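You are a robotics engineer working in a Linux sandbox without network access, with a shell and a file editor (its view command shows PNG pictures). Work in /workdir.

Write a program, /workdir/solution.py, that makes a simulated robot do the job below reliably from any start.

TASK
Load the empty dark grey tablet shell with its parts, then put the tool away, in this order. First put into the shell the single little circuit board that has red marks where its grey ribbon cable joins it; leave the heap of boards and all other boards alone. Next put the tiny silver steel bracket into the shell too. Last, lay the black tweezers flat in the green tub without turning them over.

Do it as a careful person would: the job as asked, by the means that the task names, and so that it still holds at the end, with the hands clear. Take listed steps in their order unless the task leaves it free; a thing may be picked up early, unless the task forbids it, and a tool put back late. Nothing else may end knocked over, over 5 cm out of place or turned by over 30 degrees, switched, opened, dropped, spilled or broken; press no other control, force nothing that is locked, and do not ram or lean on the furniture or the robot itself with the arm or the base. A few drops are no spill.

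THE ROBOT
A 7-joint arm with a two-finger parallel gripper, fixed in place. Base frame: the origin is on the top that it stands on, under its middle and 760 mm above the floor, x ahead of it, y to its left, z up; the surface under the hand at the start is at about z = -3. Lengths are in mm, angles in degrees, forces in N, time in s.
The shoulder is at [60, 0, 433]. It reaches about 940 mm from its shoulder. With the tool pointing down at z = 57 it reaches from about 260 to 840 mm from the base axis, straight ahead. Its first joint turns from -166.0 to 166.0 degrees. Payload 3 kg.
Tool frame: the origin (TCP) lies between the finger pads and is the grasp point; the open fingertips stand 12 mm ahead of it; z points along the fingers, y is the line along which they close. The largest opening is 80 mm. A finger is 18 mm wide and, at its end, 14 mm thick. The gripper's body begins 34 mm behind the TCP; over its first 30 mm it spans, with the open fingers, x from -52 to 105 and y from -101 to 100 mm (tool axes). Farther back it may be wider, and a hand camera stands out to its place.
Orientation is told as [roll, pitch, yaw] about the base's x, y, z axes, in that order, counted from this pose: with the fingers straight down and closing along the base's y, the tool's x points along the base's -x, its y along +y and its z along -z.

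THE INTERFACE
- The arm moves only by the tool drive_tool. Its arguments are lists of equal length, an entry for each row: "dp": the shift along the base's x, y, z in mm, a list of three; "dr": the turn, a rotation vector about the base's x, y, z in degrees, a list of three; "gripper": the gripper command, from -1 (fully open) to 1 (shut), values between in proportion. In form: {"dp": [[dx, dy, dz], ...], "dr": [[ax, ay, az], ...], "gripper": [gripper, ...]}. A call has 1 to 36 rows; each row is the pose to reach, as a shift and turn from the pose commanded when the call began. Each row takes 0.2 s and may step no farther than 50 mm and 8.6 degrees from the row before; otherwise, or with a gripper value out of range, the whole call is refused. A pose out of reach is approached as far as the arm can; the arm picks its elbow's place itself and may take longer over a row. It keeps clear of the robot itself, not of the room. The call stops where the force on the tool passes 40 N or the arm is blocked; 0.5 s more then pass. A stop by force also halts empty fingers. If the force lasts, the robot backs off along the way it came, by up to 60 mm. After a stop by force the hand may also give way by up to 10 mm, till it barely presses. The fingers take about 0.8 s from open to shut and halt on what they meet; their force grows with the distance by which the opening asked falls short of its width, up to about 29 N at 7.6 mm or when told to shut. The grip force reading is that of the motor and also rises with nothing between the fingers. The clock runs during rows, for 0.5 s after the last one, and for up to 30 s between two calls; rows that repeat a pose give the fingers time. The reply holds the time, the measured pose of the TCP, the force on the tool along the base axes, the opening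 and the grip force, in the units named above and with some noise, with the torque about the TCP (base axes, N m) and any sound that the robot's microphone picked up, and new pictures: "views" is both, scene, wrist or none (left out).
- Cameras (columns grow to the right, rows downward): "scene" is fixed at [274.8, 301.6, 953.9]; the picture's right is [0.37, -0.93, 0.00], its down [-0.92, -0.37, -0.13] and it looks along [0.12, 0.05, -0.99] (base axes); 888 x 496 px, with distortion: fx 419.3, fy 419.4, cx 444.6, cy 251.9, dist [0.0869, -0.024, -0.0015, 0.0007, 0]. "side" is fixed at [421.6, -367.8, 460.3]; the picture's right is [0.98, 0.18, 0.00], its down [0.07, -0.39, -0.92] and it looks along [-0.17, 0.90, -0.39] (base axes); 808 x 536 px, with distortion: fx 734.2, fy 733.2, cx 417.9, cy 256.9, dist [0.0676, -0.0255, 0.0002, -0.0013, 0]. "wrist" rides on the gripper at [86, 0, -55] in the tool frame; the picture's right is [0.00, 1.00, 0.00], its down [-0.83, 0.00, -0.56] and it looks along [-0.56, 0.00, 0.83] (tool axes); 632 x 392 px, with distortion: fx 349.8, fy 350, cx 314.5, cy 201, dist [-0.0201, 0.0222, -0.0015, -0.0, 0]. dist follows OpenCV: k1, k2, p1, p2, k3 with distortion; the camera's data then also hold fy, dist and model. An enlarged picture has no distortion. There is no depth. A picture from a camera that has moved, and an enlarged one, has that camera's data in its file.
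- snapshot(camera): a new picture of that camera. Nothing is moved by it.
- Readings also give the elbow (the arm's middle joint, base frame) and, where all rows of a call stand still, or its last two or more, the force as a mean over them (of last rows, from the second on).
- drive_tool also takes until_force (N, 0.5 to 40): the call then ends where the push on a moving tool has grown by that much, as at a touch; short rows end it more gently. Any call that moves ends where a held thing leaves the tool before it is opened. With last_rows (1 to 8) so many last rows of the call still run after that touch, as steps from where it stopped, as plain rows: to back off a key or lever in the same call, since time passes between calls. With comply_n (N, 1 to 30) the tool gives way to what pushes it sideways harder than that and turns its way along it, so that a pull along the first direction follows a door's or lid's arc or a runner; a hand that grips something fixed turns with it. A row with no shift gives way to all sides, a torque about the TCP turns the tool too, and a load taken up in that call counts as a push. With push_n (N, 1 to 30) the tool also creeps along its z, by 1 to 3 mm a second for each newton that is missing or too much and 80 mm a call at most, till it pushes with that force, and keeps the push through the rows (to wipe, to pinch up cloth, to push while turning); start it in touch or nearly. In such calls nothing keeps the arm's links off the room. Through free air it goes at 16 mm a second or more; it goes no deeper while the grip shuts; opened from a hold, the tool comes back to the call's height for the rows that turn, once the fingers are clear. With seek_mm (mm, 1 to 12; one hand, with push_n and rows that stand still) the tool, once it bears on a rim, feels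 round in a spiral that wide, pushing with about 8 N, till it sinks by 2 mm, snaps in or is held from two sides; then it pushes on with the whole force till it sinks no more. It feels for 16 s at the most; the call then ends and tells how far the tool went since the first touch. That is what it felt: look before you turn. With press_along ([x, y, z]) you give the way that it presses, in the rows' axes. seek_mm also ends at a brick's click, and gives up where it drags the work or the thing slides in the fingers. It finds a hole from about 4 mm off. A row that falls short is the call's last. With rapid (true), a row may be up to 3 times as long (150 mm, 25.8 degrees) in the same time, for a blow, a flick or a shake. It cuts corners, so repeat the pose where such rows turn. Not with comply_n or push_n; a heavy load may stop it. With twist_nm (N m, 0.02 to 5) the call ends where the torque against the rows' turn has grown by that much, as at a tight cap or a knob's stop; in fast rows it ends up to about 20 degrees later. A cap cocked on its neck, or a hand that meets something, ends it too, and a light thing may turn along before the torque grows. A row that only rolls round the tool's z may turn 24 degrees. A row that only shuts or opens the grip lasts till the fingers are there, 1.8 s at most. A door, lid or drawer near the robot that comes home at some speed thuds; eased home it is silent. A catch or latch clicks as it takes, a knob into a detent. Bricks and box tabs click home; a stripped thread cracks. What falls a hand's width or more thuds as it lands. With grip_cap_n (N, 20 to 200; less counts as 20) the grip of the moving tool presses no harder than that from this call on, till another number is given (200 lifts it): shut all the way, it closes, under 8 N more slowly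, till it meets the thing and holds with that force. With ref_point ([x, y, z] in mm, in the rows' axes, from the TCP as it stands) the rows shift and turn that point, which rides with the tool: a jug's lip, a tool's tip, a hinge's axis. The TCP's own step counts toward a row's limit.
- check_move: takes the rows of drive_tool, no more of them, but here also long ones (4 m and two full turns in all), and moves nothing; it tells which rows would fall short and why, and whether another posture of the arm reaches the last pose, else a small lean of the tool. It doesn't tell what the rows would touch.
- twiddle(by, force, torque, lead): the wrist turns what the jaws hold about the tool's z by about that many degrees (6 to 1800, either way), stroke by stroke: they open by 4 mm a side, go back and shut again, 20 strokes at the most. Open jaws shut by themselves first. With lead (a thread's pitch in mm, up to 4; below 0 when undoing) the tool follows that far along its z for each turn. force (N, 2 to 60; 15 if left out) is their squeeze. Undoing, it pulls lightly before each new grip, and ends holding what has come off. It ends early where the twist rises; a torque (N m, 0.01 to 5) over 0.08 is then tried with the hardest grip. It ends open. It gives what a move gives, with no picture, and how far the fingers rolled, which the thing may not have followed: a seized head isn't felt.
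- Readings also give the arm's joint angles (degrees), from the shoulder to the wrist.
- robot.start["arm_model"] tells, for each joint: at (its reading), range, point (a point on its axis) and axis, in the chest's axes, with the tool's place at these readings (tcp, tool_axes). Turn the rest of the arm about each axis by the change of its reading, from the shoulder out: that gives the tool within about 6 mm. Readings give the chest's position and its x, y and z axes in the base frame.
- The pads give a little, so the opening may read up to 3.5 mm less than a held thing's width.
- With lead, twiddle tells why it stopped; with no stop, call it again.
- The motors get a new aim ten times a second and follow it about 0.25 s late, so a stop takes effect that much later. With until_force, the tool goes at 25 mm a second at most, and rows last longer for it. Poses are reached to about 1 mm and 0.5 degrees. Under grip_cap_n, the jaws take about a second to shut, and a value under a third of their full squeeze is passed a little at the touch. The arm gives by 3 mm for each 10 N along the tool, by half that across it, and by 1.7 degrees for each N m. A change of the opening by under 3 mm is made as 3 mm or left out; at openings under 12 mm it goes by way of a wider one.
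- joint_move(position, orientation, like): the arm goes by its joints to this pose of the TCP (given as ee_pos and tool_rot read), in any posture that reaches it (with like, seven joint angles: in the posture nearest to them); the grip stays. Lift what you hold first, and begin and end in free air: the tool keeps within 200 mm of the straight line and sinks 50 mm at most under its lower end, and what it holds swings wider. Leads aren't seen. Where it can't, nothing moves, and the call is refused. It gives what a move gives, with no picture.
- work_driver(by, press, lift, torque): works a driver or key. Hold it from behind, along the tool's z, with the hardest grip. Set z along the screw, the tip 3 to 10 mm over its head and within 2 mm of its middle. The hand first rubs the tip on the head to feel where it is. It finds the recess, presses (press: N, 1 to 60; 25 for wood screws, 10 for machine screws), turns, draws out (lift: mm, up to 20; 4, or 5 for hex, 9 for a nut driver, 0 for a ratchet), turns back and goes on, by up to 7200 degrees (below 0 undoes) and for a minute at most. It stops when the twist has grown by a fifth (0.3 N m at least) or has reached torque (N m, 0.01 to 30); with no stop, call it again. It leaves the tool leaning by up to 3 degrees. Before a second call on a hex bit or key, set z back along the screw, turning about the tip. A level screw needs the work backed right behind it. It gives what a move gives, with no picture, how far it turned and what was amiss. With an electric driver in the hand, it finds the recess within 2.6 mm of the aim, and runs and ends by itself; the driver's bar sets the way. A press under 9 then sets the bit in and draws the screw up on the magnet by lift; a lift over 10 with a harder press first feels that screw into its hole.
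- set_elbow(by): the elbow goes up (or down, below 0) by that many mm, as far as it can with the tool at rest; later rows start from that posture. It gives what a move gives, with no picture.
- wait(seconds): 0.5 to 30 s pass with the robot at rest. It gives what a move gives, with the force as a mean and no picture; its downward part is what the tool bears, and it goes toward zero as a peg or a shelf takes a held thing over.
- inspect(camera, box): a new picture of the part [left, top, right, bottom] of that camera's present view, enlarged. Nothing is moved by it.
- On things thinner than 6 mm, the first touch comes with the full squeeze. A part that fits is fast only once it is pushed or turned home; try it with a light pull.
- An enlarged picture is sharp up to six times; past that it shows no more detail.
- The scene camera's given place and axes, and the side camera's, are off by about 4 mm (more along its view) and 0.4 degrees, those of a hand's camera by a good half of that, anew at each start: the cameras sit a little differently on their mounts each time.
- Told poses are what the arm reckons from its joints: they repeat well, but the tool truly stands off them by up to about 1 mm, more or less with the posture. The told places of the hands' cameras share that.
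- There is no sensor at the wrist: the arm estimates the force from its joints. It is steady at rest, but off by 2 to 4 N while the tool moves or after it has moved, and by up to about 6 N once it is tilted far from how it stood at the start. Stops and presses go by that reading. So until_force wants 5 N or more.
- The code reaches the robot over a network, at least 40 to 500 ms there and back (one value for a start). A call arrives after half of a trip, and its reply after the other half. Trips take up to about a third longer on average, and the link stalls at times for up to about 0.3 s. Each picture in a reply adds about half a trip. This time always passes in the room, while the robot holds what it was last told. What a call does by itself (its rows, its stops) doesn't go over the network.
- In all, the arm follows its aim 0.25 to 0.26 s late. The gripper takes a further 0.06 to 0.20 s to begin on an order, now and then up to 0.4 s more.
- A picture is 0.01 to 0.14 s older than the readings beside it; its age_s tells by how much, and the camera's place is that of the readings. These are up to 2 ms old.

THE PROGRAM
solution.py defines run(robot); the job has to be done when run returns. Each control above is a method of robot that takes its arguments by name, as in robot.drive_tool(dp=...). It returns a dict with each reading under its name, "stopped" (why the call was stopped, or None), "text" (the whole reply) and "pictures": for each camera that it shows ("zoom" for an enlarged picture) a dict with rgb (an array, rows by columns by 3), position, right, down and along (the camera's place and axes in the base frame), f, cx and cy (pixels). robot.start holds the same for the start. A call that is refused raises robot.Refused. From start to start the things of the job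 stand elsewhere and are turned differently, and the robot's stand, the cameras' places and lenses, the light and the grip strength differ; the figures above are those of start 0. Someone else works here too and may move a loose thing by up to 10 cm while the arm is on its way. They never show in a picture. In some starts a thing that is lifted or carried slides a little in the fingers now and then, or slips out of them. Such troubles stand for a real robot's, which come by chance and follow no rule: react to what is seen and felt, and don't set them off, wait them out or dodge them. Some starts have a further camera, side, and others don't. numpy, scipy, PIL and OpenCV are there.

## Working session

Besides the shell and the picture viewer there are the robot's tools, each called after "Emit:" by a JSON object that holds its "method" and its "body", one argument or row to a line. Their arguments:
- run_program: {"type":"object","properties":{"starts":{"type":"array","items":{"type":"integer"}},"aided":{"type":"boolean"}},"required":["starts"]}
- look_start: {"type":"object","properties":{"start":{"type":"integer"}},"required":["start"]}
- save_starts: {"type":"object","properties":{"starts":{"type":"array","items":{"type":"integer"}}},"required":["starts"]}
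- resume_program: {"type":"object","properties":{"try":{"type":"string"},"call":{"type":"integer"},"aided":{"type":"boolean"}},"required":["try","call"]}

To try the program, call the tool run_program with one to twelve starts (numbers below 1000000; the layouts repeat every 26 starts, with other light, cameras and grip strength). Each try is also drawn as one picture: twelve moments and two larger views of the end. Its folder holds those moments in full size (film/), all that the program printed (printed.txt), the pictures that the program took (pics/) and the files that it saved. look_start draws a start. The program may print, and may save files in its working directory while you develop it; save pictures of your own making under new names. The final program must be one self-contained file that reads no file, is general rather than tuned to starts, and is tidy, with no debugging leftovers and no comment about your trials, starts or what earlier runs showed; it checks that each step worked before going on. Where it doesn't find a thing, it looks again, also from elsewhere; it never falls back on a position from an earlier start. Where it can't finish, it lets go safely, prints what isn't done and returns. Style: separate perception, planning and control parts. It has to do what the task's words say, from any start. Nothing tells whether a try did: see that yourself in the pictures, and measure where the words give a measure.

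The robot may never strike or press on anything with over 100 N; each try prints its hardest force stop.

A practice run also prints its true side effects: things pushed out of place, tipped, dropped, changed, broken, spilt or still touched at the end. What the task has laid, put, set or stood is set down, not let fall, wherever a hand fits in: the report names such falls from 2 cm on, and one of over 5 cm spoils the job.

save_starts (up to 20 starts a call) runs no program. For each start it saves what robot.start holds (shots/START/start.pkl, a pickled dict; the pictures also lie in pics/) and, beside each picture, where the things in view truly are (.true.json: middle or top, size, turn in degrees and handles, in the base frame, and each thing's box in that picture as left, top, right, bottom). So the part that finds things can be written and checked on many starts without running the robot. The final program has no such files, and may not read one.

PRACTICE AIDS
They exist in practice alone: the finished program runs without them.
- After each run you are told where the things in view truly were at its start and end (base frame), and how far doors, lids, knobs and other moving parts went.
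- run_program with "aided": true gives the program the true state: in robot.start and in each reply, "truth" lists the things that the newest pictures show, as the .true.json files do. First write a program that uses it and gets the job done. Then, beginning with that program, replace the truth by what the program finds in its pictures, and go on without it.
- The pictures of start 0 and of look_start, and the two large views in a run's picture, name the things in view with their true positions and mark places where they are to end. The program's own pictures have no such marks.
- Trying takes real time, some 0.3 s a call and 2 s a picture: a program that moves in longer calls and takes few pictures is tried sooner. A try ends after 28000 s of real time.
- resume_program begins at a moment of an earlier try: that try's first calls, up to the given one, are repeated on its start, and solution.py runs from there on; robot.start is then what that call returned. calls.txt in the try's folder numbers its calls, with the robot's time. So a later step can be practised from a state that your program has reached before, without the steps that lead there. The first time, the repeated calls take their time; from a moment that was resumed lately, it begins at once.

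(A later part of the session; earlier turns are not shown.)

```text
truly, at the start (base frame, mm): returned board middle [417.0, 601.0, 34.0], turned -45.0 degrees; tablet shell middle [251.0, 458.0, 5.0], turned 156.0 degrees; steel bracket middle [387.0, 567.0, 34.0], turned 25.0 degrees; tweezers middle [576.0, 501.0, 4.0], turned -14.0 degrees; green pass tub inside top [375.0, 332.0, 2.0], turned 135.0 degrees; belt tray middle [-131.0, 460.0, 4.0], turned 135.0 degrees; foam sheet middle [174.0, 432.0, 0.0], its own corners [[351.0, 472.0, 1.0], [203.0, 590.0, 1.0], [-2.0, 393.0, -2.0], [145.0, 275.0, -2.0]], 100% lying open; charging board middle [-10.0, 608.0, 3.0], turned 67.0 degrees; charging board middle [51.0, 624.0, 13.0], turned 83.0 degrees; charging board middle [8.0, 624.0, 10.0], turned 71.0 degrees; charging board middle [26.0, 611.0, 3.0], turned 81.0 degrees; charging board middle [69.0, 611.0, 1.0], turned 97.0 degrees; charging board middle [43.0, 644.0, 15.0], turned 75.0 degrees; face-down charging board middle [-6.0, 634.0, 5.0], turned 64.0 degrees; charging board middle [23.0, 636.0, 5.0], turned 77.0 degrees; charging board middle [63.0, 634.0, 5.0], turned 87.0 degrees
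truly, at the end (base frame, mm): returned board middle [243.0, 490.0, 5.0], turned -83.0 degrees; tablet shell middle [251.0, 458.0, 5.0], turned 156.0 degrees; steel bracket middle [289.0, 454.0, 5.0], turned 65.0 degrees; tweezers middle [376.0, 333.0, 6.0], turned 46.0 degrees; green pass tub inside top [375.0, 332.0, 2.0], turned 135.0 degrees; ribbon cable middle [248.0, 444.0, 4.0], turned to 0.6 degrees (shut 0.0, open 120.0); ribbon cable middle [256.0, 379.0, 5.0], turned to -3.0 degrees (shut 0.0, open 120.0); foam sheet middle [174.0, 432.0, 0.0], its own corners [[351.0, 472.0, 1.0], [203.0, 590.0, 1.0], [-2.0, 393.0, -2.0], [145.0, 275.0, -2.0]], 100% lying open; green pass tub middle [375.0, 332.0, 18.0], turned 135.0 degrees; tweezer leg middle [377.0, 330.0, 6.0], turned to -0.0 degrees (shut 0.0, open 3.0); strap snap middle [224.0, 622.0, 11.0], turned -1.0 degrees; sponge middle [403.0, 587.0, 16.0]; wrist strap middle [186.0, 622.0, 11.0], its own corners [[219.0, 624.0, 1.0], [218.0, 620.0, 1.0], [218.0, 620.0, 22.0], [218.0, 624.0, 22.0]], 17% lying open; earth cord middle [279.0, 700.0, 2.0]; charging board middle [69.0, 611.0, 1.0], turned 97.0 degrees; charging board middle [91.0, 647.0, 2.0], turned 80.0 degrees
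truly, parts that move: ribbon cable turns from 0 (shut) to 120 (open) degrees: 4.4 at the start, 4.3 to 4.6 on the way, 4.3 at the end; ribbon cable turns from 0 (shut) to 120 (open) degrees: 8.2 at the start, 8.2 to 8.9 on the way, 8.9 at the end; tweezer leg turns from 0 (shut) to 3 (open) degrees: -0 at the start, -0 to 2.8 on the way, -0 at the end; ribbon cable turns from 0 (shut) to 120 (open) degrees: -8.6 at the start, -8.6 to -8.6 on the way, -8.6 at the end; ribbon cable turns from 0 (shut) to 120 (open) degrees: 7.1 at the start, 7.1 to 7.1 on the way, 7.1 at the end; ribbon cable turns from 0 (shut) to 120 (open) degrees: 9.1 at the start, 9.1 to 9.1 on the way, 9.1 at the end; ribbon cable turns from 0 (shut) to 120 (open) degrees: 14.2 at the start, 14.2 to 14.2 on the way, 14.2 at the end; ribbon cable turns from 0 (shut) to 120 (open) degrees: 6 at the start, 6 to 6 on the way, 6 at the end
Done: board into the shell.
Done: bracket into the shell.
Done: tweezers into the tub.

start 227: the program ran to its end; ended at 222 s after 87 calls; force stops 0; side effects: none; picture: runs/047_start227/film.png
truly, at the start (base frame, mm): returned board middle [720.0, 31.0, 34.0], turned -90.0 degrees; tablet shell middle [426.0, 79.0, 6.0], turned 92.0 degrees; steel bracket middle [678.0, 18.0, 34.0], turned -134.0 degrees; tweezers middle [790.0, 70.0, 4.0], turned 91.0 degrees; green pass tub inside top [500.0, -130.0, 2.0], turned 90.0 degrees; charging board middle [423.0, 337.0, 3.0], turned 22.0 degrees; charging board middle [447.0, 336.0, 10.0], turned 26.0 degrees; face-down charging board middle [423.0, 377.0, 2.0], turned 7.0 degrees; face-down charging board middle [444.0, 353.0, 5.0], turned 19.0 degrees; face-down charging board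 middle [440.0, 388.0, 8.0], turned 0.0 degrees; charging board middle [476.0, 357.0, 14.0], turned 16.0 degrees; charging board middle [450.0, 314.0, 3.0], turned 36.0 degrees; charging board middle [457.0, 377.0, 7.0], turned 6.0 degrees; charging board middle [477.0, 306.0, 13.0], turned 38.0 degrees; charging board middle [486.0, 325.0, 15.0], turned 30.0 degrees; charging board middle [476.0, 380.0, 14.0], turned -3.0 degrees
truly, at the end (base frame, mm): returned board middle [397.0, 100.0, 5.0], turned -28.0 degrees; tablet shell middle [426.0, 79.0, 5.0], turned 92.0 degrees; steel bracket middle [412.0, 47.0, 5.0], turned -179.0 degrees; tweezers middle [499.0, -127.0, 6.0], turned 0.0 degrees; green pass tub inside top [500.0, -130.0, 2.0], turned 90.0 degrees; ribbon cable middle [437.0, 78.0, 4.0], turned to 0.6 degrees (shut 0.0, open 120.0); foam sheet middle [429.0, 83.0, 0.0], its own corners [[582.0, -14.0, 1.0], [561.0, 174.0, 1.0], [276.0, 179.0, -2.0], [297.0, -8.0, -2.0]], 100% lying open; ribbon cable middle [495.0, 47.0, 5.0], turned to -4.0 degrees (shut 0.0, open 120.0); green pass tub middle [500.0, -130.0, 18.0], turned 90.0 degrees; tweezer leg middle [497.0, -130.0, 6.0], turned to -0.0 degrees (shut 0.0, open 3.0); wrist strap middle [571.0, 209.0, 11.0], its own corners [[595.0, 187.0, 1.0], [593.0, 184.0, 1.0], [592.0, 184.0, 22.0], [595.0, 187.0, 22.0]], 17% lying open; strap snap middle [597.0, 182.0, 11.0], turned -46.0 degrees; charging board middle [481.0, 283.0, 1.0], turned 52.0 degrees; charging board middle [477.0, 306.0, 13.0], turned 38.0 degrees; charging board middle [493.0, 304.0, 5.0], turned 42.0 degrees; charging board middle [450.0, 314.0, 3.0], turned 36.0 degrees
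truly, parts that move: ribbon cable turns from 0 (shut) to 120 (open) degrees: 4.4 at the start, 4.4 to 5.3 on the way, 5.3 at the end; ribbon cable turns from 0 (shut) to 120 (open) degrees: 8.2 at the start, 8.2 to 8.9 on the way, 8.9 at the end; tweezer leg turns from 0 (shut) to 3 (open) degrees: -0 at the start, -0 to 2.8 on the way, -0 at the end; ribbon cable turns from 0 (shut) to 120 (open) degrees: 6 at the start, 6 to 6 on the way, 6 at the end; ribbon cable turns from 0 (shut) to 120 (open) degrees: 9.1 at the start, 9.1 to 9.1 on the way, 9.1 at the end; ribbon cable turns from 0 (shut) to 120 (open) degrees: 9.3 at the start, 9.3 to 9.3 on the way, 9.3 at the end; ribbon cable turns from 0 (shut) to 120 (open) degrees: 14.2 at the start, 14.2 to 14.2 on the way, 14.2 at the end; ribbon cable turns from 0 (shut) to 120 (open) degrees: 6.2 at the start, 6.2 to 6.2 on the way, 6.2 at the end
Done: board into the shell.
Done: bracket into the shell.
Done: tweezers into the tub.

start 228: the program ran to its end; ended at 231 s after 102 calls; force stops 0; side effects: none; picture: runs/047_start228/film.png
truly, at the start (base frame, mm): returned board middle [700.0, 318.0, 34.0], turned -45.0 degrees; tablet shell middle [457.0, 145.0, 6.0], turned 137.0 degrees; steel bracket middle [661.0, 279.0, 34.0], turned 135.0 degrees; tweezers middle [877.0, 195.0, 4.0], turned -100.0 degrees; green pass tub inside top [658.0, 49.0, 2.0], turned 135.0 degrees; wrist strap middle [469.0, 339.0, 11.0], its own corners [[501.0, 341.0, 1.0], [501.0, 337.0, 1.0], [501.0, 337.0, 22.0], [501.0, 341.0, 22.0]], 17% lying open; charging board middle [333.0, 341.0, 13.0], turned 83.0 degrees; charging board middle [352.0, 328.0, 1.0], turned 97.0 degrees; strap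 snap middle [506.0, 339.0, 11.0], turned -1.0 degrees; charging board middle [344.0, 372.0, 19.0], turned 81.0 degrees; foam sheet middle [457.0, 149.0, 0.0], its own corners [[633.0, 189.0, 1.0], [486.0, 307.0, 1.0], [281.0, 110.0, -2.0], [428.0, -8.0, -2.0]], 100% lying open; charging board middle [368.0, 384.0, 17.0], turned 88.0 degrees; charging board middle [346.0, 351.0, 5.0], turned 87.0 degrees; charging board middle [326.0, 361.0, 15.0], turned 75.0 degrees; charging board middle [341.0, 365.0, 11.0], turned 77.0 degrees; charging board middle [374.0, 364.0, 2.0], turned 80.0 degrees
truly, at the end (base frame, mm): returned board middle [486.0, 174.0, 5.0], turned -114.0 degrees; tablet shell middle [457.0, 145.0, 5.0], turned 137.0 degrees; steel bracket middle [427.0, 143.0, 5.0], turned 76.0 degrees; tweezers middle [657.0, 49.0, 6.0], turned -135.0 degrees; green pass tub inside top [658.0, 49.0, 2.0], turned 135.0 degrees; ribbon cable middle [467.0, 133.0, 4.0], turned to 0.6 degrees (shut 0.0, open 120.0); foam sheet middle [457.0, 149.0, 0.0], its own corners [[633.0, 189.0, 1.0], [486.0, 307.0, 1.0], [281.0, 110.0, -2.0], [428.0, -8.0, -2.0]], 100% lying open; ribbon cable middle [440.0, 72.0, 5.0], turned to -2.8 degrees (shut 0.0, open 120.0); wrist strap middle [469.0, 339.0, 11.0], its own corners [[501.0, 341.0, 1.0], [501.0, 337.0, 1.0], [501.0, 337.0, 22.0], [501.0, 341.0, 22.0]], 17% lying open; charging board middle [352.0, 328.0, 1.0], turned 97.0 degrees; charging board middle [333.0, 341.0, 13.0], turned 83.0 degrees; strap snap middle [506.0, 339.0, 11.0], turned -1.0 degrees; charging board middle [309.0, 328.0, 3.0], turned 81.0 degrees; charging board middle [346.0, 351.0, 5.0], turned 87.0 degrees; charging board middle [326.0, 361.0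, 15.0], turned 75.0 degrees; charging board middle [344.0, 372.0, 19.0], turned 81.0 degrees
truly, parts that move: ribbon cable turns from 0 (shut) to 120 (open) degrees: 4.4 at the start, 3.8 to 4.4 on the way, 3.8 at the end; ribbon cable turns from 0 (shut) to 120 (open) degrees: 8.2 at the start, 8.2 to 8.7 on the way, 8.7 at the end; tweezer leg turns from 0 (shut) to 3 (open) degrees: -0 at the start, -0 to 2.8 on the way, -0 at the end; ribbon cable turns from 0 (shut) to 120 (open) degrees: -8.6 at the start, -8.6 to -8.6 on the way, -8.6 at the end; ribbon cable turns from 0 (shut) to 120 (open) degrees: 4.4 at the start, 4.4 to 4.4 on the way, 4.4 at the end; ribbon cable turns from 0 (shut) to 120 (open) degrees: 8.7 at the start, 8.7 to 9.1 on the way, 9.1 at the end; ribbon cable turns from 0 (shut) to 120 (open) degrees: 3.5 at the start, 3.5 to 3.5 on the way, 3.5 at the end; ribbon cable turns from 0 (shut) to 120 (open) degrees: 9.3 at the start, 9.3 to 9.3 on the way, 9.3 at the end
Done: board into the shell.
Done: bracket into the shell.
Done: tweezers into the tub.

start 229: the program ran to its end; ended at 183 s after 88 calls; force stops 0; side effects: none; picture: runs/047_start229/film.png
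truly, at the start (base frame, mm): returned board middle [417.0, 601.0, 34.0], turned -45.0 degrees; tablet shell middle [219.0, 467.0, 5.0], turned -49.0 degrees; steel bracket middle [372.0, 590.0, 34.0], turned -5.0 degrees; tweezers middle [536.0, 434.0, 4.0], turned 60.0 degrees; green pass tub inside top [375.0, 332.0, 2.0], turned 135.0 degrees; emergency stop middle [554.0, 109.0, 86.0], slid to 0.0 (shut 0.0, open 6.0); green pass tub middle [375.0, 332.0, 18.0], turned 135.0 degrees; belt stop button middle [617.0, 55.0, 62.0], slid to -0.0 (shut 0.0, open 4.0); tweezer leg middle [537.0, 431.0, 4.0], turned to -0.0 degrees (shut 0.0, open 3.0); screw shaker middle [668.0, 336.0, 15.0], turned 155.0 degrees; belt speed dial middle [563.0, 18.0, 65.0], turned to 0.0 degrees (shut 0.0, open 90.0); belt start button middle [652.0, 20.0, 62.0], slid to -0.0 (shut 0.0, open 4.0); ribbon cable middle [495.0, 523.0, 21.0], turned to 8.2 degrees (shut 0.0, open 120.0); belt mains switch middle [607.0, -25.0, 65.0], turned to 90.0 degrees (shut 0.0, open 90.0); ribbon cable middle [449.0, 569.0, 31.0], turned to 4.4 degrees (shut 0.0, open 120.0); sponge middle [403.0, 587.0, 16.0]
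truly, at the end (base frame, mm): returned board middle [185.0, 438.0, 5.0], turned 21.0 degrees; tablet shell middle [219.0, 467.0, 5.0], turned -49.0 degrees; steel bracket middle [220.0, 497.0, 5.0], turned 11.0 degrees; tweezers middle [374.0, 331.0, 6.0], turned 45.0 degrees; green pass tub inside top [375.0, 332.0, 2.0], turned 135.0 degrees; ribbon cable middle [228.0, 455.0, 4.0], turned to 0.6 degrees (shut 0.0, open 120.0); foam sheet middle [174.0, 432.0, 0.0], its own corners [[351.0, 472.0, 1.0], [203.0, 590.0, 1.0], [-2.0, 393.0, -2.0], [145.0, 275.0, -2.0]], 100% lying open; ribbon cable middle [289.0, 478.0, 5.0], turned to -2.5 degrees (shut 0.0, open 120.0); strap snap middle [224.0, 622.0, 11.0], turned -1.0 degrees; wrist strap middle [186.0, 622.0, 11.0], its own corners [[219.0, 624.0, 1.0], [218.0, 620.0, 1.0], [218.0, 620.0, 22.0], [218.0, 624.0, 22.0]], 17% lying open; charging board middle [69.0, 611.0, 1.0], turned 97.0 degrees; charging board middle [51.0, 624.0, 13.0], turned 83.0 degrees; charging board middle [91.0, 647.0, 2.0], turned 80.0 degrees; sponge middle [403.0, 587.0, 16.0]; charging board middle [63.0, 634.0, 5.0], turned 87.0 degrees; charging board middle [85.0, 667.0, 17.0], turned 88.0 degrees
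truly, parts that move: emergency stop slides from 0 (shut) to 6 (open) mm: 0 at the start, 0 to 0 on the way, 0 at the end; belt stop button slides from 0 (shut) to 4 (open) mm: -0 at the start, -0 to -0 on the way, -0 at the end; tweezer leg turns from 0 (shut) to 3 (open) degrees: -0 at the start, -0 to 2.8 on the way, -0 at the end; belt speed dial turns from 0 (shut) to 90 (open) degrees: 0 at the start, 0 to 0 on the way, 0 at the end; belt start button slides from 0 (shut) to 4 (open) mm: -0 at the start, -0 to -0 on the way, -0 at the end; ribbon cable turns from 0 (shut) to 120 (open) degrees: 8.2 at the start, 8.2 to 8.8 on the way, 8.8 at the end; belt mains switch turns from 0 (shut) to 90 (open) degrees: 90 at the start, 90 to 90 on the way, 90 at the end; ribbon cable turns from 0 (shut) to 120 (open) degrees: 4.4 at the start, 4.3 to 4.4 on the way, 4.3 at the end
Done: board into the shell.
Done: bracket into the shell.
Done: tweezers into the tub.

start 230: the program ran to its end; ended at 251 s after 89 calls; force stops 0; side effects: none; picture: runs/047_start230/film.png
truly, at the start (base frame, mm): returned board middle [270.0, 720.0, 34.0], turned 0.0 degrees; tablet shell middle [272.0, 493.0, 5.0], turned 169.0 degrees; steel bracket middle [256.0, 679.0, 34.0], turned 72.0 degrees; tweezers middle [615.0, 543.0, 4.0], turned -145.0 degrees; green pass tub inside top [430.0, 500.0, 2.0], turned 180.0 degrees; foam sheet middle [218.0, 429.0, 0.0], its own corners [[314.0, 581.0, 1.0], [127.0, 561.0, 1.0], [121.0, 276.0, -2.0], [308.0, 297.0, -2.0]], 100% lying open; green pass tub middle [430.0, 500.0, 18.0], turned 180.0 degrees; strap snap middle [119.0, 598.0, 11.0], turned 44.0 degrees; wrist strap middle [92.0, 571.0, 11.0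], its own corners [[114.0, 595.0, 1.0], [117.0, 593.0, 1.0], [116.0, 592.0, 22.0], [114.0, 595.0, 22.0]], 17% lying open; sponge middle [270.0, 700.0, 16.0]; ribbon cable middle [316.0, 720.0, 31.0], turned to 4.4 degrees (shut 0.0, open 120.0); ribbon cable middle [381.0, 720.0, 21.0], turned to 8.1 degrees (shut 0.0, open 120.0); charging board middle [17.0, 481.0, 1.0], turned 142.0 degrees; charging board middle [-5.0, 477.0, 13.0], turned 128.0 degrees; charging board middle [-3.0, 493.0, 5.0], turned 132.0 degrees; charging board middle [7.0, 522.0, 2.0], turned 125.0 degrees
truly, at the end (base frame, mm): returned board middle [247.0, 466.0, 5.0], turned 49.0 degrees; tablet shell middle [272.0, 493.0, 5.0], turned 169.0 degrees; steel bracket middle [259.0, 530.0, 5.0], turned 49.0 degrees; tweezers middle [432.0, 499.0, 6.0], turned -92.0 degrees; green pass tub inside top [430.0, 500.0, 2.0], turned 180.0 degrees; ribbon cable middle [277.0, 501.0, 4.0], turned to 0.6 degrees (shut 0.0, open 120.0); ribbon cable middle [321.0, 550.0, 4.0], turned to -0.6 degrees (shut 0.0, open 120.0); foam sheet middle [218.0, 429.0, 0.0], its own corners [[314.0, 581.0, 1.0], [127.0, 561.0, 1.0], [121.0, 276.0, -2.0], [308.0, 297.0, -2.0]], 100% lying open; strap snap middle [119.0, 598.0, 11.0], turned 44.0 degrees; green pass tub middle [430.0, 500.0, 18.0], turned 180.0 degrees; tweezer leg middle [429.0, 500.0, 6.0], turned to -0.0 degrees (shut 0.0, open 3.0); wrist strap middle [92.0, 571.0, 11.0], its own corners [[114.0, 595.0, 1.0], [117.0, 593.0, 1.0], [116.0, 592.0, 22.0], [114.0, 595.0, 22.0]], 17% lying open; sponge middle [270.0, 700.0, 16.0]; earth cord middle [103.0, 692.0, 2.0]; charging board middle [17.0, 481.0, 1.0], turned 142.0 degrees; charging board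 middle [7.0, 522.0, 2.0], turned 125.0 degrees
truly, parts that move: ribbon cable turns from 0 (shut) to 120 (open) degrees: 4.4 at the start, 4.4 to 4.5 on the way, 4.5 at the end; ribbon cable turns from 0 (shut) to 120 (open) degrees: 8.1 at the start, 8.1 to 8.9 on the way, 8.9 at the end; ribbon cable turns from 0 (shut) to 120 (open) degrees: -8.6 at the start, -8.6 to -8.6 on the way, -8.6 at the end; ribbon cable turns from 0 (shut) to 120 (open) degrees: 4.1 at the start, 4.1 to 4.7 on the way, 4.7 at the end; ribbon cable turns from 0 (shut) to 120 (open) degrees: 9 at the start, 9 to 9.2 on the way, 9.2 at the end; ribbon cable turns from 0 (shut) to 120 (open) degrees: 13.6 at the start, 13.6 to 13.6 on the way, 13.6 at the end; ribbon cable turns from 0 (shut) to 120 (open) degrees: 5.8 at the start, 5.8 to 5.8 on the way, 5.8 at the end; ribbon cable turns from 0 (shut) to 120 (open) degrees: 24 at the start, 24 to 24 on the way, 24 at the end
Done: board into the shell.
Done: bracket into the shell.
Done: tweezers into the tub.

start 231: the program ran to its end; ended at 212 s after 88 calls; force stops 0; side effects: none; picture: runs/047_start231/film.png
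truly, at the start (base frame, mm): returned board middle [-20.0, -730.0, 34.0], turned 90.0 degrees; tablet shell middle [209.0, -796.0, 5.0], turned 77.0 degrees; steel bracket middle [35.0, -730.0, 34.0], turned -90.0 degrees; tweezers middle [42.0, -676.0, 4.0], turned 179.0 degrees; green pass tub inside top [200.0, -570.0, 2.0], turned -90.0 degrees; ribbon cable middle [-20.0, -619.0, 21.0], turned to 8.2 degrees (shut 0.0, open 120.0); screw shaker middle [-10.0, -365.0, 15.0], turned -70.0 degrees; ribbon cable middle [-20.0, -684.0, 31.0], turned to 4.4 degrees (shut 0.0, open 120.0); tweezer leg middle [43.0, -673.0, 4.0], turned to -0.0 degrees (shut 0.0, open 3.0); sponge middle [0.0, -730.0, 16.0]; green pass tub middle [200.0, -570.0, 18.0], turned -90.0 degrees; emergency stop middle [231.0, -285.0, 86.0], slid to 0.0 (shut 0.0, open 6.0)
truly, at the end (base frame, mm): returned board middle [187.0, -770.0, 5.0], turned -44.0 degrees; tablet shell middle [210.0, -795.0, 5.0], turned 78.0 degrees; steel bracket middle [250.0, -775.0, 5.0], turned -21.0 degrees; tweezers middle [196.0, -570.0, 6.0], turned -180.0 degrees; green pass tub inside top [200.0, -570.0, 2.0], turned -90.0 degrees; ribbon cable middle [220.0, -802.0, 4.0], turned to 0.6 degrees (shut 0.0, open 120.0); foam sheet middle [271.0, -783.0, 0.0], its own corners [[118.0, -686.0, 1.0], [139.0, -873.0, 1.0], [424.0, -879.0, -2.0], [403.0, -692.0, -2.0]], 100% lying open; ribbon cable middle [268.0, -847.0, 4.0], turned to -0.6 degrees (shut 0.0, open 120.0); strap snap middle [102.0, -881.0, 11.0], turned 134.0 degrees; wrist strap middle [128.0, -909.0, 11.0], its own corners [[104.0, -886.0, 1.0], [107.0, -884.0, 1.0], [107.0, -884.0, 22.0], [104.0, -887.0, 22.0]], 17% lying open;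 green pass tub middle [200.0, -570.0, 18.0], turned -90.0 degrees; tweezer leg middle [198.0, -568.0, 6.0], turned to -0.0 degrees (shut 0.0, open 3.0); charging board middle [219.0, -983.0, 1.0], turned -128.0 degrees; sponge middle [0.0, -730.0, 16.0]; charging board middle [223.0, -1006.0, 13.0], turned -142.0 degrees; charging board middle [178.0, -993.0, 2.0], turned -145.0 degrees
truly, parts that move: ribbon cable turns from 0 (shut) to 120 (open) degrees: 8.2 at the start, 8.2 to 8.9 on the way, 8.9 at the end; ribbon cable turns from 0 (shut) to 120 (open) degrees: 4.4 at the start, 3.8 to 4.4 on the way, 3.8 at the end; tweezer leg turns from 0 (shut) to 3 (open) degrees: -0 at the start, -0 to 2.8 on the way, -0 at the end; emergency stop slides from 0 (shut) to 6 (open) mm: 0 at the start, 0 to 0 on the way, 0 at the end; ribbon cable turns from 0 (shut) to 120 (open) degrees: -8.6 at the start, -8.6 to -8.6 on the way, -8.6 at the end; ribbon cable turns from 0 (shut) to 120 (open) degrees: 3.8 at the start, 3.8 to 3.8 on the way, 3.8 at the end; ribbon cable turns from 0 (shut) to 120 (open) degrees: 8.9 at the start, 8.9 to 8.9 on the way, 8.9 at the end; ribbon cable turns from 0 (shut) to 120 (open) degrees: 9.2 at the start, 9.2 to 9.2 on the way, 9.2 at the end
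Done: board into the shell.
Done: bracket into the shell.
Done: tweezers into the tub.
```

Emit:
{"method": "run_program", "body": {
  "starts": [232,233,31417,27183,141421,173205,223607,577215,693147,866025,414213,909091]
}}

```text
start 232: the program ran to its end; ended at 252 s after 105 calls; force stops 0; side effects: none; picture: runs/048_start232/film.png
truly, at the start (base frame, mm): returned board middle [270.0, 720.0, 34.0], turned 0.0 degrees; tablet shell middle [276.0, 498.0, 5.0], turned 11.0 degrees; steel bracket middle [270.0, 665.0, 34.0], turned 180.0 degrees; tweezers middle [425.0, 760.0, 4.0], turned 135.0 degrees; green pass tub inside top [430.0, 500.0, 2.0], turned 180.0 degrees; ribbon cable middle [726.0, 177.0, 3.0], turned to -0.6 degrees (shut 0.0, open 120.0); ribbon cable middle [726.0, 223.0, 3.0], turned to -0.6 degrees (shut 0.0, open 120.0); green pass tub middle [430.0, 500.0, 18.0], turned 180.0 degrees; blue test tub middle [775.0, 200.0, 18.0], turned -90.0 degrees; emergency stop middle [715.0, 469.0, 86.0], slid to 0.0 (shut 0.0, open 6.0)
truly, at the end (base frame, mm): returned board middle [255.0, 536.0, 5.0], turned -59.0 degrees; tablet shell middle [276.0, 498.0, 5.0], turned 11.0 degrees; steel bracket middle [255.0, 465.0, 5.0], turned 120.0 degrees; tweezers middle [427.0, 499.0, 6.0], turned 90.0 degrees; green pass tub inside top [430.0, 500.0, 2.0], turned 180.0 degrees; foam sheet middle [218.0, 429.0, 0.0], its own corners [[314.0, 581.0, 1.0], [127.0, 561.0, 1.0], [121.0, 276.0, -2.0], [308.0, 297.0, -2.0]], 100% lying open; ribbon cable middle [312.0, 440.0, 6.0], turned to -4.5 degrees (shut 0.0, open 120.0); ribbon cable middle [279.0, 497.0, 4.0], turned to 0.6 degrees (shut 0.0, open 120.0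); green pass tub middle [430.0, 500.0, 18.0], turned 180.0 degrees; tweezer leg middle [430.0, 497.0, 6.0], turned to -0.0 degrees (shut 0.0, open 3.0); strap snap middle [119.0, 598.0, 11.0], turned 44.0 degrees; wrist strap middle [92.0, 571.0, 11.0], its own corners [[114.0, 595.0, 1.0], [117.0, 593.0, 1.0], [116.0, 592.0, 22.0], [114.0, 595.0, 22.0]], 17% lying open; charging board middle [17.0, 481.0, 1.0], turned 142.0 degrees; sponge middle [270.0, 700.0, 16.0]; charging board middle [-5.0, 477.0, 13.0], turned 128.0 degrees; charging board middle [7.0, 522.0, 2.0], turned 125.0 degrees
truly, parts that move: ribbon cable turns from 0 (shut) to 120 (open) degrees: -0.6 at the start, -0.6 to -0.6 on the way, -0.6 at the end; ribbon cable turns from 0 (shut) to 120 (open) degrees: -0.6 at the start, -0.6 to -0.6 on the way, -0.6 at the end; emergency stop slides from 0 (shut) to 6 (open) mm: 0 at the start, 0 to 0 on the way, 0 at the end; ribbon cable turns from 0 (shut) to 120 (open) degrees: 4.4 at the start, 3.9 to 4.4 on the way, 3.9 at the end; ribbon cable turns from 0 (shut) to 120 (open) degrees: 8.2 at the start, 8.2 to 9 on the way, 9 at the end; tweezer leg turns from 0 (shut) to 3 (open) degrees: -0 at the start, -0 to 2.8 on the way, -0 at the end; ribbon cable turns from 0 (shut) to 120 (open) degrees: -8.6 at the start, -8.6 to -8.6 on the way, -8.6 at the end; ribbon cable turns from 0 (shut) to 120 (open) degrees: 3 at the start, 3 to 3 on the way, 3 at the end
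Done: board into the shell.
Done: bracket into the shell.
Done: tweezers into the tub.

start 233: the program ran to its end; ended at 319 s after 104 calls; force stops 0; side effects: steel bracket was let fall 3 cm into its place; picture: runs/048_start233/film.png
truly, at the start (base frame, mm): returned board middle [-20.0, -780.0, 34.0], turned 90.0 degrees; tablet shell middle [203.0, -820.0, 5.0], turned -103.0 degrees; steel bracket middle [35.0, -780.0, 34.0], turned -90.0 degrees; tweezers middle [79.0, -708.0, 4.0], turned -97.0 degrees; green pass tub inside top [200.0, -620.0, 2.0], turned -90.0 degrees; tiny screw middle [-35.0, -444.0, 17.0], turned -49.0 degrees; tiny screw middle [-36.0, -439.0, 17.0], turned 51.0 degrees; tiny screw middle [-32.0, -433.0, 17.0], turned 168.0 degrees; tiny screw middle [-38.0, -434.0, 17.0], turned -112.0 degrees; tiny screw middle [-34.0, -428.0, 17.0], turned -82.0 degrees; tiny screw middle [-45.0, -433.0, 17.0], turned 36.0 degrees; tiny screw middle [-40.0, -428.0, 17.0], turned 40.0 degrees; tiny screw middle [-47.0, -428.0, 17.0], turned -25.0 degrees; tiny screw middle [-36.0, -422.0, 17.0], turned -148.0 degrees; tiny screw middle [-31.0, -419.0, 17.0], turned -106.0 degrees; tiny screw middle [-42.0, -423.0, 17.0], turned -56.0 degrees
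truly, at the end (base frame, mm): returned board middle [174.0, -794.0, 5.0], turned -43.0 degrees; tablet shell middle [203.0, -820.0, 5.0], turned -103.0 degrees; steel bracket middle [199.0, -801.0, 6.0], turned -43.0 degrees; tweezers middle [200.0, -617.0, 6.0], turned 0.0 degrees; green pass tub inside top [200.0, -620.0, 2.0], turned -90.0 degrees; ribbon cable middle [208.0, -826.0, 4.0], turned to 0.6 degrees (shut 0.0, open 120.0); foam sheet middle [271.0, -833.0, 0.0], its own corners [[118.0, -736.0, 1.0], [139.0, -923.0, 1.0], [424.0, -929.0, -2.0], [403.0, -742.0, -2.0]], 100% lying open; ribbon cable middle [255.0, -871.0, 5.0], turned to -2.6 degrees (shut 0.0, open 120.0); green pass tub middle [200.0, -620.0, 18.0], turned -90.0 degrees; tweezer leg middle [198.0, -620.0, 6.0], turned to -0.0 degrees (shut 0.0, open 3.0); strap snap middle [102.0, -931.0, 11.0], turned 134.0 degrees; sponge middle [0.0, -780.0, 16.0]; wrist strap middle [128.0, -959.0, 11.0], its own corners [[104.0, -936.0, 1.0], [107.0, -934.0, 1.0], [107.0, -934.0, 22.0], [104.0, -937.0, 22.0]], 17% lying open; earth cord middle [7.0, -947.0, 2.0]; charging board middle [219.0, -1033.0, 1.0], turned -128.0 degrees; charging board middle [178.0, -1043.0, 2.0], turned -145.0 degrees
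truly, parts that move: tweezer leg turns from 0 (shut) to 3 (open) degrees: -0 at the start, -0 to 2.8 on the way, -0 at the end; ribbon cable turns from 0 (shut) to 120 (open) degrees: 4.4 at the start, 4.4 to 4.4 on the way, 4.4 at the end; ribbon cable turns from 0 (shut) to 120 (open) degrees: 8.2 at the start, 8.2 to 8.8 on the way, 8.8 at the end; ribbon cable turns from 0 (shut) to 120 (open) degrees: -0.9 at the start, -0.9 to -0.9 on the way, -0.9 at the end; ribbon cable turns from 0 (shut) to 120 (open) degrees: 3.5 at the start, 3.5 to 3.8 on the way, 3.8 at the end; ribbon cable turns from 0 (shut) to 120 (open) degrees: 8.9 at the start, 8.9 to 8.9 on the way, 8.9 at the end; ribbon cable turns from 0 (shut) to 120 (open) degrees: 9.1 at the start, 9.1 to 9.1 on the way, 9.1 at the end; ribbon cable turns from 0 (shut) to 120 (open) degrees: 14.2 at the start, 14.2 to 14.2 on the way, 14.2 at the end
Another attempt for the bracket: it slipped
Done: board into the shell.
Done: bracket into the shell.
Done: tweezers into the tub.

start 31417: the program ran to its end; ended at 191 s after 85 calls; force stops 0; side effects: none; picture: runs/048_start31417/film.png
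truly, at the start (base frame, mm): returned board middle [270.0, 720.0, 34.0], turned 0.0 degrees; tablet shell middle [273.0, 498.0, 5.0], turned 17.0 degrees; steel bracket middle [270.0, 665.0, 34.0], turned 180.0 degrees; tweezers middle [464.0, 695.0, 4.0], turned 111.0 degrees; green pass tub inside top [430.0, 500.0, 2.0], turned 180.0 degrees; foam sheet middle [218.0, 429.0, 0.0], its own corners [[314.0, 581.0, 1.0], [127.0, 561.0, 1.0], [121.0, 276.0, -2.0], [308.0, 297.0, -2.0]], 100% lying open; green pass tub middle [430.0, 500.0, 18.0], turned 180.0 degrees; wrist strap middle [92.0, 571.0, 11.0], its own corners [[114.0, 595.0, 1.0], [117.0, 593.0, 1.0], [116.0, 592.0, 22.0], [114.0, 595.0, 22.0]], 17% lying open; strap snap middle [119.0, 598.0, 11.0], turned 44.0 degrees; charging board middle [17.0, 481.0, 1.0], turned 142.0 degrees; charging board middle [-5.0, 477.0, 13.0], turned 128.0 degrees; charging board middle [-14.0, 451.0, 3.0], turned 126.0 degrees; charging board middle [-3.0, 493.0, 5.0], turned 132.0 degrees; charging board middle [-25.0, 486.0, 15.0], turned 120.0 degrees; charging board middle [7.0, 522.0, 2.0], turned 125.0 degrees; charging board middle [-36.0, 447.0, 10.0], turned 116.0 degrees
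truly, at the end (base frame, mm): returned board middle [255.0, 536.0, 5.0], turned -53.0 degrees; tablet shell middle [273.0, 498.0, 5.0], turned 17.0 degrees; steel bracket middle [264.0, 464.0, 5.0], turned 127.0 degrees; tweezers middle [428.0, 498.0, 6.0], turned 90.0 degrees; green pass tub inside top [430.0, 500.0, 2.0], turned 180.0 degrees; ribbon cable middle [323.0, 446.0, 6.0], turned to -4.5 degrees (shut 0.0, open 120.0); ribbon cable middle [283.0, 499.0, 4.0], turned to 0.6 degrees (shut 0.0, open 120.0); foam sheet middle [218.0, 429.0, 0.0], its own corners [[314.0, 581.0, 1.0], [127.0, 561.0, 1.0], [121.0, 276.0, -2.0], [308.0, 297.0, -2.0]], 100% lying open; green pass tub middle [430.0, 500.0, 18.0], turned 180.0 degrees; tweezer leg middle [431.0, 497.0, 6.0], turned to -0.0 degrees (shut 0.0, open 3.0); strap snap middle [119.0, 598.0, 11.0], turned 44.0 degrees; wrist strap middle [92.0, 571.0, 11.0], its own corners [[114.0, 595.0, 1.0], [117.0, 593.0, 1.0], [116.0, 592.0, 22.0], [114.0, 595.0, 22.0]], 17% lying open; sponge middle [270.0, 700.0, 16.0]; charging board middle [17.0, 481.0, 1.0], turned 142.0 degrees; charging board middle [-5.0, 477.0, 13.0], turned 128.0 degrees; charging board middle [7.0, 522.0, 2.0], turned 125.0 degrees
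truly, parts that move: ribbon cable turns from 0 (shut) to 120 (open) degrees: 4.4 at the start, 4.1 to 4.4 on the way, 4.1 at the end; ribbon cable turns from 0 (shut) to 120 (open) degrees: 8.2 at the start, 8.2 to 8.8 on the way, 8.8 at the end; tweezer leg turns from 0 (shut) to 3 (open) degrees: -0 at the start, -0 to 2.8 on the way, -0 at the end; ribbon cable turns from 0 (shut) to 120 (open) degrees: -8.6 at the start, -8.6 to -8.6 on the way, -8.6 at the end; ribbon cable turns from 0 (shut) to 120 (open) degrees: 4.7 at the start, 4.7 to 4.7 on the way, 4.7 at the end; ribbon cable turns from 0 (shut) to 120 (open) degrees: 9.1 at the start, 9.1 to 9.1 on the way, 9.1 at the end; ribbon cable turns from 0 (shut) to 120 (open) degrees: 14 at the start, 14 to 14 on the way, 14 at the end; ribbon cable turns from 0 (shut) to 120 (open) degrees: 5.7 at the start, 5.7 to 5.7 on the way, 5.7 at the end
Done: board into the shell.
Done: bracket into the shell.
Done: tweezers into the tub.

start 27183: the program ran to its end; ended at 212 s after 87 calls; force stops 0; side effects: none; picture: runs/048_start27183/film.png
truly, at the start (base frame, mm): returned board middle [170.0, 720.0, 34.0], turned 0.0 degrees; tablet shell middle [121.0, 426.0, 6.0], turned -178.0 degrees; steel bracket middle [170.0, 665.0, 34.0], turned 180.0 degrees; tweezers middle [426.0, 543.0, 4.0], turned 104.0 degrees; green pass tub inside top [330.0, 500.0, 2.0], turned 180.0 degrees; foam sheet middle [118.0, 429.0, 0.0], its own corners [[214.0, 582.0, 1.0], [27.0, 561.0, 1.0], [21.0, 276.0, -2.0], [208.0, 297.0, -2.0]], 100% lying open; green pass tub middle [330.0, 500.0, 18.0], turned 180.0 degrees; tweezer leg middle [430.0, 542.0, 4.0], turned to -0.0 degrees (shut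 0.0, open 3.0); strap snap middle [19.0, 598.0, 11.0], turned 44.0 degrees; wrist strap middle [-8.0, 572.0, 11.0], its own corners [[14.0, 595.0, 1.0], [17.0, 593.0, 1.0], [16.0, 593.0, 22.0], [14.0, 595.0, 22.0]], 17% lying open; sponge middle [170.0, 700.0, 16.0]; ribbon cable middle [216.0, 720.0, 31.0], turned to 4.4 degrees (shut 0.0, open 120.0); ribbon cable middle [281.0, 720.0, 21.0], turned to 8.2 degrees (shut 0.0, open 120.0); charging board middle [-83.0, 481.0, 1.0], turned 142.0 degrees; charging board middle [-105.0, 477.0, 13.0], turned 128.0 degrees; charging board middle [-93.0, 522.0, 2.0], turned 125.0 degrees
truly, at the end (base frame, mm): returned board middle [122.0, 466.0, 5.0], turned -69.0 degrees; tablet shell middle [121.0, 426.0, 5.0], turned -178.0 degrees; steel bracket middle [102.0, 403.0, 5.0], turned 121.0 degrees; tweezers middle [328.0, 496.0, 6.0], turned 89.0 degrees; green pass tub inside top [330.0, 500.0, 2.0], turned 180.0 degrees; ribbon cable middle [139.0, 423.0, 4.0], turned to 0.6 degrees (shut 0.0, open 120.0); foam sheet middle [118.0, 429.0, 0.0], its own corners [[214.0, 582.0, 1.0], [27.0, 561.0, 1.0], [21.0, 276.0, -2.0], [208.0, 297.0, -2.0]], 100% lying open; ribbon cable middle [162.0, 361.0, 5.0], turned to -2.8 degrees (shut 0.0, open 120.0); wrist strap middle [-8.0, 572.0, 11.0], its own corners [[14.0, 595.0, 1.0], [17.0, 593.0, 1.0], [16.0, 593.0, 22.0], [14.0, 595.0, 22.0]], 17% lying open; charging board middle [-83.0, 481.0, 1.0], turned 142.0 degrees; charging board middle [-105.0, 477.0, 13.0], turned 128.0 degrees; strap snap middle [19.0, 598.0, 11.0], turned 44.0 degrees; charging board middle [-114.0, 451.0, 3.0], turned 126.0 degrees; charging board middle [-103.0, 493.0, 5.0], turned 132.0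 degrees; charging board middle [-125.0, 486.0, 15.0], turned 120.0 degrees; charging board middle [-120.0, 506.0, 19.0], turned 126.0 degrees
truly, parts that move: tweezer leg turns from 0 (shut) to 3 (open) degrees: -0 at the start, -0 to 2.8 on the way, -0 at the end; ribbon cable turns from 0 (shut) to 120 (open) degrees: 4.4 at the start, 4.4 to 4.4 on the way, 4.4 at the end; ribbon cable turns from 0 (shut) to 120 (open) degrees: 8.2 at the start, 8.2 to 8.7 on the way, 8.7 at the end; ribbon cable turns from 0 (shut) to 120 (open) degrees: -8.6 at the start, -8.6 to -8.6 on the way, -8.6 at the end; ribbon cable turns from 0 (shut) to 120 (open) degrees: 4.1 at the start, 4.1 to 4.1 on the way, 4.1 at the end; ribbon cable turns from 0 (shut) to 120 (open) degrees: 8.8 at the start, 8.8 to 9.1 on the way, 9.1 at the end; ribbon cable turns from 0 (shut) to 120 (open) degrees: 3.7 at the start, 3.7 to 3.7 on the way, 3.7 at the end; ribbon cable turns from 0 (shut) to 120 (open) degrees: 13.5 at the start, 13.5 to 13.5 on the way, 13.5 at the end
Done: board into the shell.
Done: bracket into the shell.
Done: tweezers into the tub.

start 141421: the program ran to its end; ended at 239 s after 88 calls; force stops 0; side effects: none; picture: runs/048_start141421/film.png
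truly, at the start (base frame, mm): returned board middle [170.0, 720.0, 34.0], turned 0.0 degrees; tablet shell middle [173.0, 486.0, 5.0], turned -2.0 degrees; steel bracket middle [151.0, 685.0, 34.0], turned -14.0 degrees; tweezers middle [480.0, 513.0, 4.0], turned 162.0 degrees; green pass tub inside top [330.0, 500.0, 2.0], turned 180.0 degrees; green pass tub middle [330.0, 500.0, 18.0], turned 180.0 degrees; tweezer leg middle [482.0, 515.0, 4.0], turned to -0.0 degrees (shut 0.0, open 3.0); emergency stop middle [615.0, 469.0, 86.0], slid to 0.0 (shut 0.0, open 6.0); foam sheet middle [118.0, 429.0, 0.0], its own corners [[214.0, 582.0, 1.0], [27.0, 561.0, 1.0], [21.0, 276.0, -2.0], [208.0, 297.0, -2.0]], 100% lying open; belt speed dial middle [685.0, 411.0, 65.0], turned to 0.0 degrees (shut 0.0, open 90.0); belt stop button middle [697.0, 475.0, 62.0], slid to -0.0 (shut 0.0, open 4.0); ribbon cable middle [626.0, 223.0, 3.0], turned to -0.6 degrees (shut 0.0, open 120.0); ribbon cable middle [281.0, 720.0, 21.0], turned to 8.2 degrees (shut 0.0, open 120.0); ribbon cable middle [626.0, 177.0, 3.0], turned to -0.6 degrees (shut 0.0, open 120.0); belt mains switch middle [747.0, 411.0, 65.0], turned to 90.0 degrees (shut 0.0, open 90.0); ribbon cable middle [216.0, 720.0, 31.0], turned to 4.4 degrees (shut 0.0, open 120.0)
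truly, at the end (base frame, mm): returned board middle [153.0, 511.0, 5.0], turned -62.0 degrees; tablet shell middle [173.0, 486.0, 5.0], turned -2.0 degrees; steel bracket middle [209.0, 484.0, 5.0], turned -82.0 degrees; tweezers middle [330.0, 497.0, 6.0], turned -90.0 degrees; green pass tub inside top [330.0, 500.0, 2.0], turned 180.0 degrees; ribbon cable middle [174.0, 470.0, 4.0], turned to 0.5 degrees (shut 0.0, open 120.0); ribbon cable middle [205.0, 412.0, 6.0], turned to -5.0 degrees (shut 0.0, open 120.0); foam sheet middle [118.0, 429.0, 0.0], its own corners [[214.0, 582.0, 1.0], [27.0, 561.0, 1.0], [21.0, 276.0, -2.0], [208.0, 297.0, -2.0]], 100% lying open; green pass tub middle [330.0, 500.0, 18.0], turned 180.0 degrees; tweezer leg middle [327.0, 499.0, 6.0], turned to -0.0 degrees (shut 0.0, open 3.0); strap snap middle [19.0, 598.0, 11.0], turned 44.0 degrees; sponge middle [170.0, 700.0, 16.0]; wrist strap middle [-8.0, 572.0, 11.0], its own corners [[14.0, 595.0, 1.0], [17.0, 593.0, 1.0], [16.0, 593.0, 22.0], [14.0, 595.0, 22.0]], 17% lying open; charging board middle [-83.0, 481.0, 1.0], turned 142.0 degrees; charging board middle [-93.0, 522.0, 2.0], turned 125.0 degrees; charging board middle [-105.0, 477.0, 13.0], turned 128.0 degrees
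truly, parts that move: tweezer leg turns from 0 (shut) to 3 (open) degrees: -0 at the start, -0 to 2.8 on the way, -0 at the end; emergency stop slides from 0 (shut) to 6 (open) mm: 0 at the start, 0 to 0 on the way, 0 at the end; belt speed dial turns from 0 (shut) to 90 (open) degrees: 0 at the start, 0 to 0 on the way, 0 at the end; belt stop button slides from 0 (shut) to 4 (open) mm: -0 at the start, -0 to -0 on the way, -0 at the end; ribbon cable turns from 0 (shut) to 120 (open) degrees: -0.6 at the start, -0.6 to -0.6 on the way, -0.6 at the end; ribbon cable turns from 0 (shut) to 120 (open) degrees: 8.2 at the start, 8.2 to 8.8 on the way, 8.8 at the end; ribbon cable turns from 0 (shut) to 120 (open) degrees: -0.6 at the start, -0.6 to -0.6 on the way, -0.6 at the end; belt mains switch turns from 0 (shut) to 90 (open) degrees: 90 at the start, 90 to 90 on the way, 90 at the end
Done: board into the shell.
Done: bracket into the shell.
Done: tweezers into the tub.

start 173205: the program ran to its end; ended at 270 s after 107 calls; force stops 0; side effects: none; picture: runs/048_start173205/film.png
truly, at the start (base frame, mm): returned board middle [720.0, 31.0, 34.0], turned -90.0 degrees; tablet shell middle [426.0, 79.0, 6.0], turned 92.0 degrees; steel bracket middle [678.0, 18.0, 34.0], turned -134.0 degrees; tweezers middle [790.0, 70.0, 4.0], turned 91.0 degrees; green pass tub inside top [500.0, -130.0, 2.0], turned 90.0 degrees; charging board middle [506.0, 320.0, 19.0], turned 36.0 degrees; charging board middle [486.0, 325.0, 15.0], turned 30.0 degrees; charging board middle [524.0, 333.0, 20.0], turned 23.0 degrees; charging board middle [477.0, 306.0, 13.0], turned 38.0 degrees; charging board middle [531.0, 312.0, 17.0], turned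 43.0 degrees; charging board middle [499.0, 317.0, 11.0], turned 32.0 degrees; ribbon cable middle [513.0, 334.0, 13.0], turned to 6.0 degrees (shut 0.0, open 120.0); charging board middle [476.0, 357.0, 14.0], turned 16.0 degrees; charging board middle [447.0, 336.0, 10.0], turned 26.0 degrees; charging board middle [525.0, 328.0, 12.0], turned 43.0 degrees; ribbon cable middle [526.0, 348.0, 14.0], turned to -0.2 degrees (shut 0.0, open 120.0)
truly, at the end (base frame, mm): returned board middle [397.0, 99.0, 5.0], turned -28.0 degrees; tablet shell middle [426.0, 79.0, 5.0], turned 92.0 degrees; steel bracket middle [460.0, 101.0, 5.0], turned -39.0 degrees; tweezers middle [498.0, -128.0, 6.0], turned 0.0 degrees; green pass tub inside top [500.0, -130.0, 2.0], turned 90.0 degrees; ribbon cable middle [438.0, 77.0, 4.0], turned to 0.6 degrees (shut 0.0, open 120.0); foam sheet middle [429.0, 83.0, 0.0], its own corners [[582.0, -14.0, 1.0], [561.0, 174.0, 1.0], [276.0, 179.0, -2.0], [297.0, -8.0, -2.0]], 100% lying open; ribbon cable middle [496.0, 46.0, 6.0], turned to -4.0 degrees (shut 0.0, open 120.0); wrist strap middle [571.0, 209.0, 11.0], its own corners [[595.0, 187.0, 1.0], [593.0, 184.0, 1.0], [592.0, 184.0, 22.0], [595.0, 187.0, 22.0]], 17% lying open; strap snap middle [597.0, 182.0, 11.0], turned -46.0 degrees; charging board middle [481.0, 283.0, 1.0], turned 52.0 degrees; charging board middle [477.0, 306.0, 13.0], turned 38.0 degrees; charging board middle [493.0, 304.0, 5.0], turned 42.0 degrees; charging board middle [522.0, 293.0, 2.0], turned 35.0 degrees; charging board middle [506.0, 320.0, 19.0], turned 36.0 degrees; charging board middle [450.0, 314.0, 3.0], turned 36.0 degrees
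truly, parts that move: ribbon cable turns from 0 (shut) to 120 (open) degrees: 6 at the start, 6 to 6 on the way, 6 at the end; ribbon cable turns from 0 (shut) to 120 (open) degrees: -0.2 at the start, -0.2 to -0.2 on the way, -0.2 at the end; ribbon cable turns from 0 (shut) to 120 (open) degrees: 4.4 at the start, 4.2 to 4.4 on the way, 4.2 at the end; tweezer leg turns from 0 (shut) to 3 (open) degrees: -0 at the start, -0 to 2.8 on the way, -0 at the end; ribbon cable turns from 0 (shut) to 120 (open) degrees: 8.2 at the start, 8.2 to 9.1 on the way, 9.1 at the end; ribbon cable turns from 0 (shut) to 120 (open) degrees: 5 at the start, 5 to 5 on the way, 5 at the end; ribbon cable turns from 0 (shut) to 120 (open) degrees: 8.9 at the start, 8.9 to 8.9 on the way, 8.9 at the end; ribbon cable turns from 0 (shut) to 120 (open) degrees: 6.7 at the start, 6.2 to 6.7 on the way, 6.2 at the end
Done: board into the shell.
Done: bracket into the shell.
Done: tweezers into the tub.

start 223607: the program ran to its end; ended at 208 s after 88 calls; force stops 0; side effects: none; picture: runs/048_start223607/film.png
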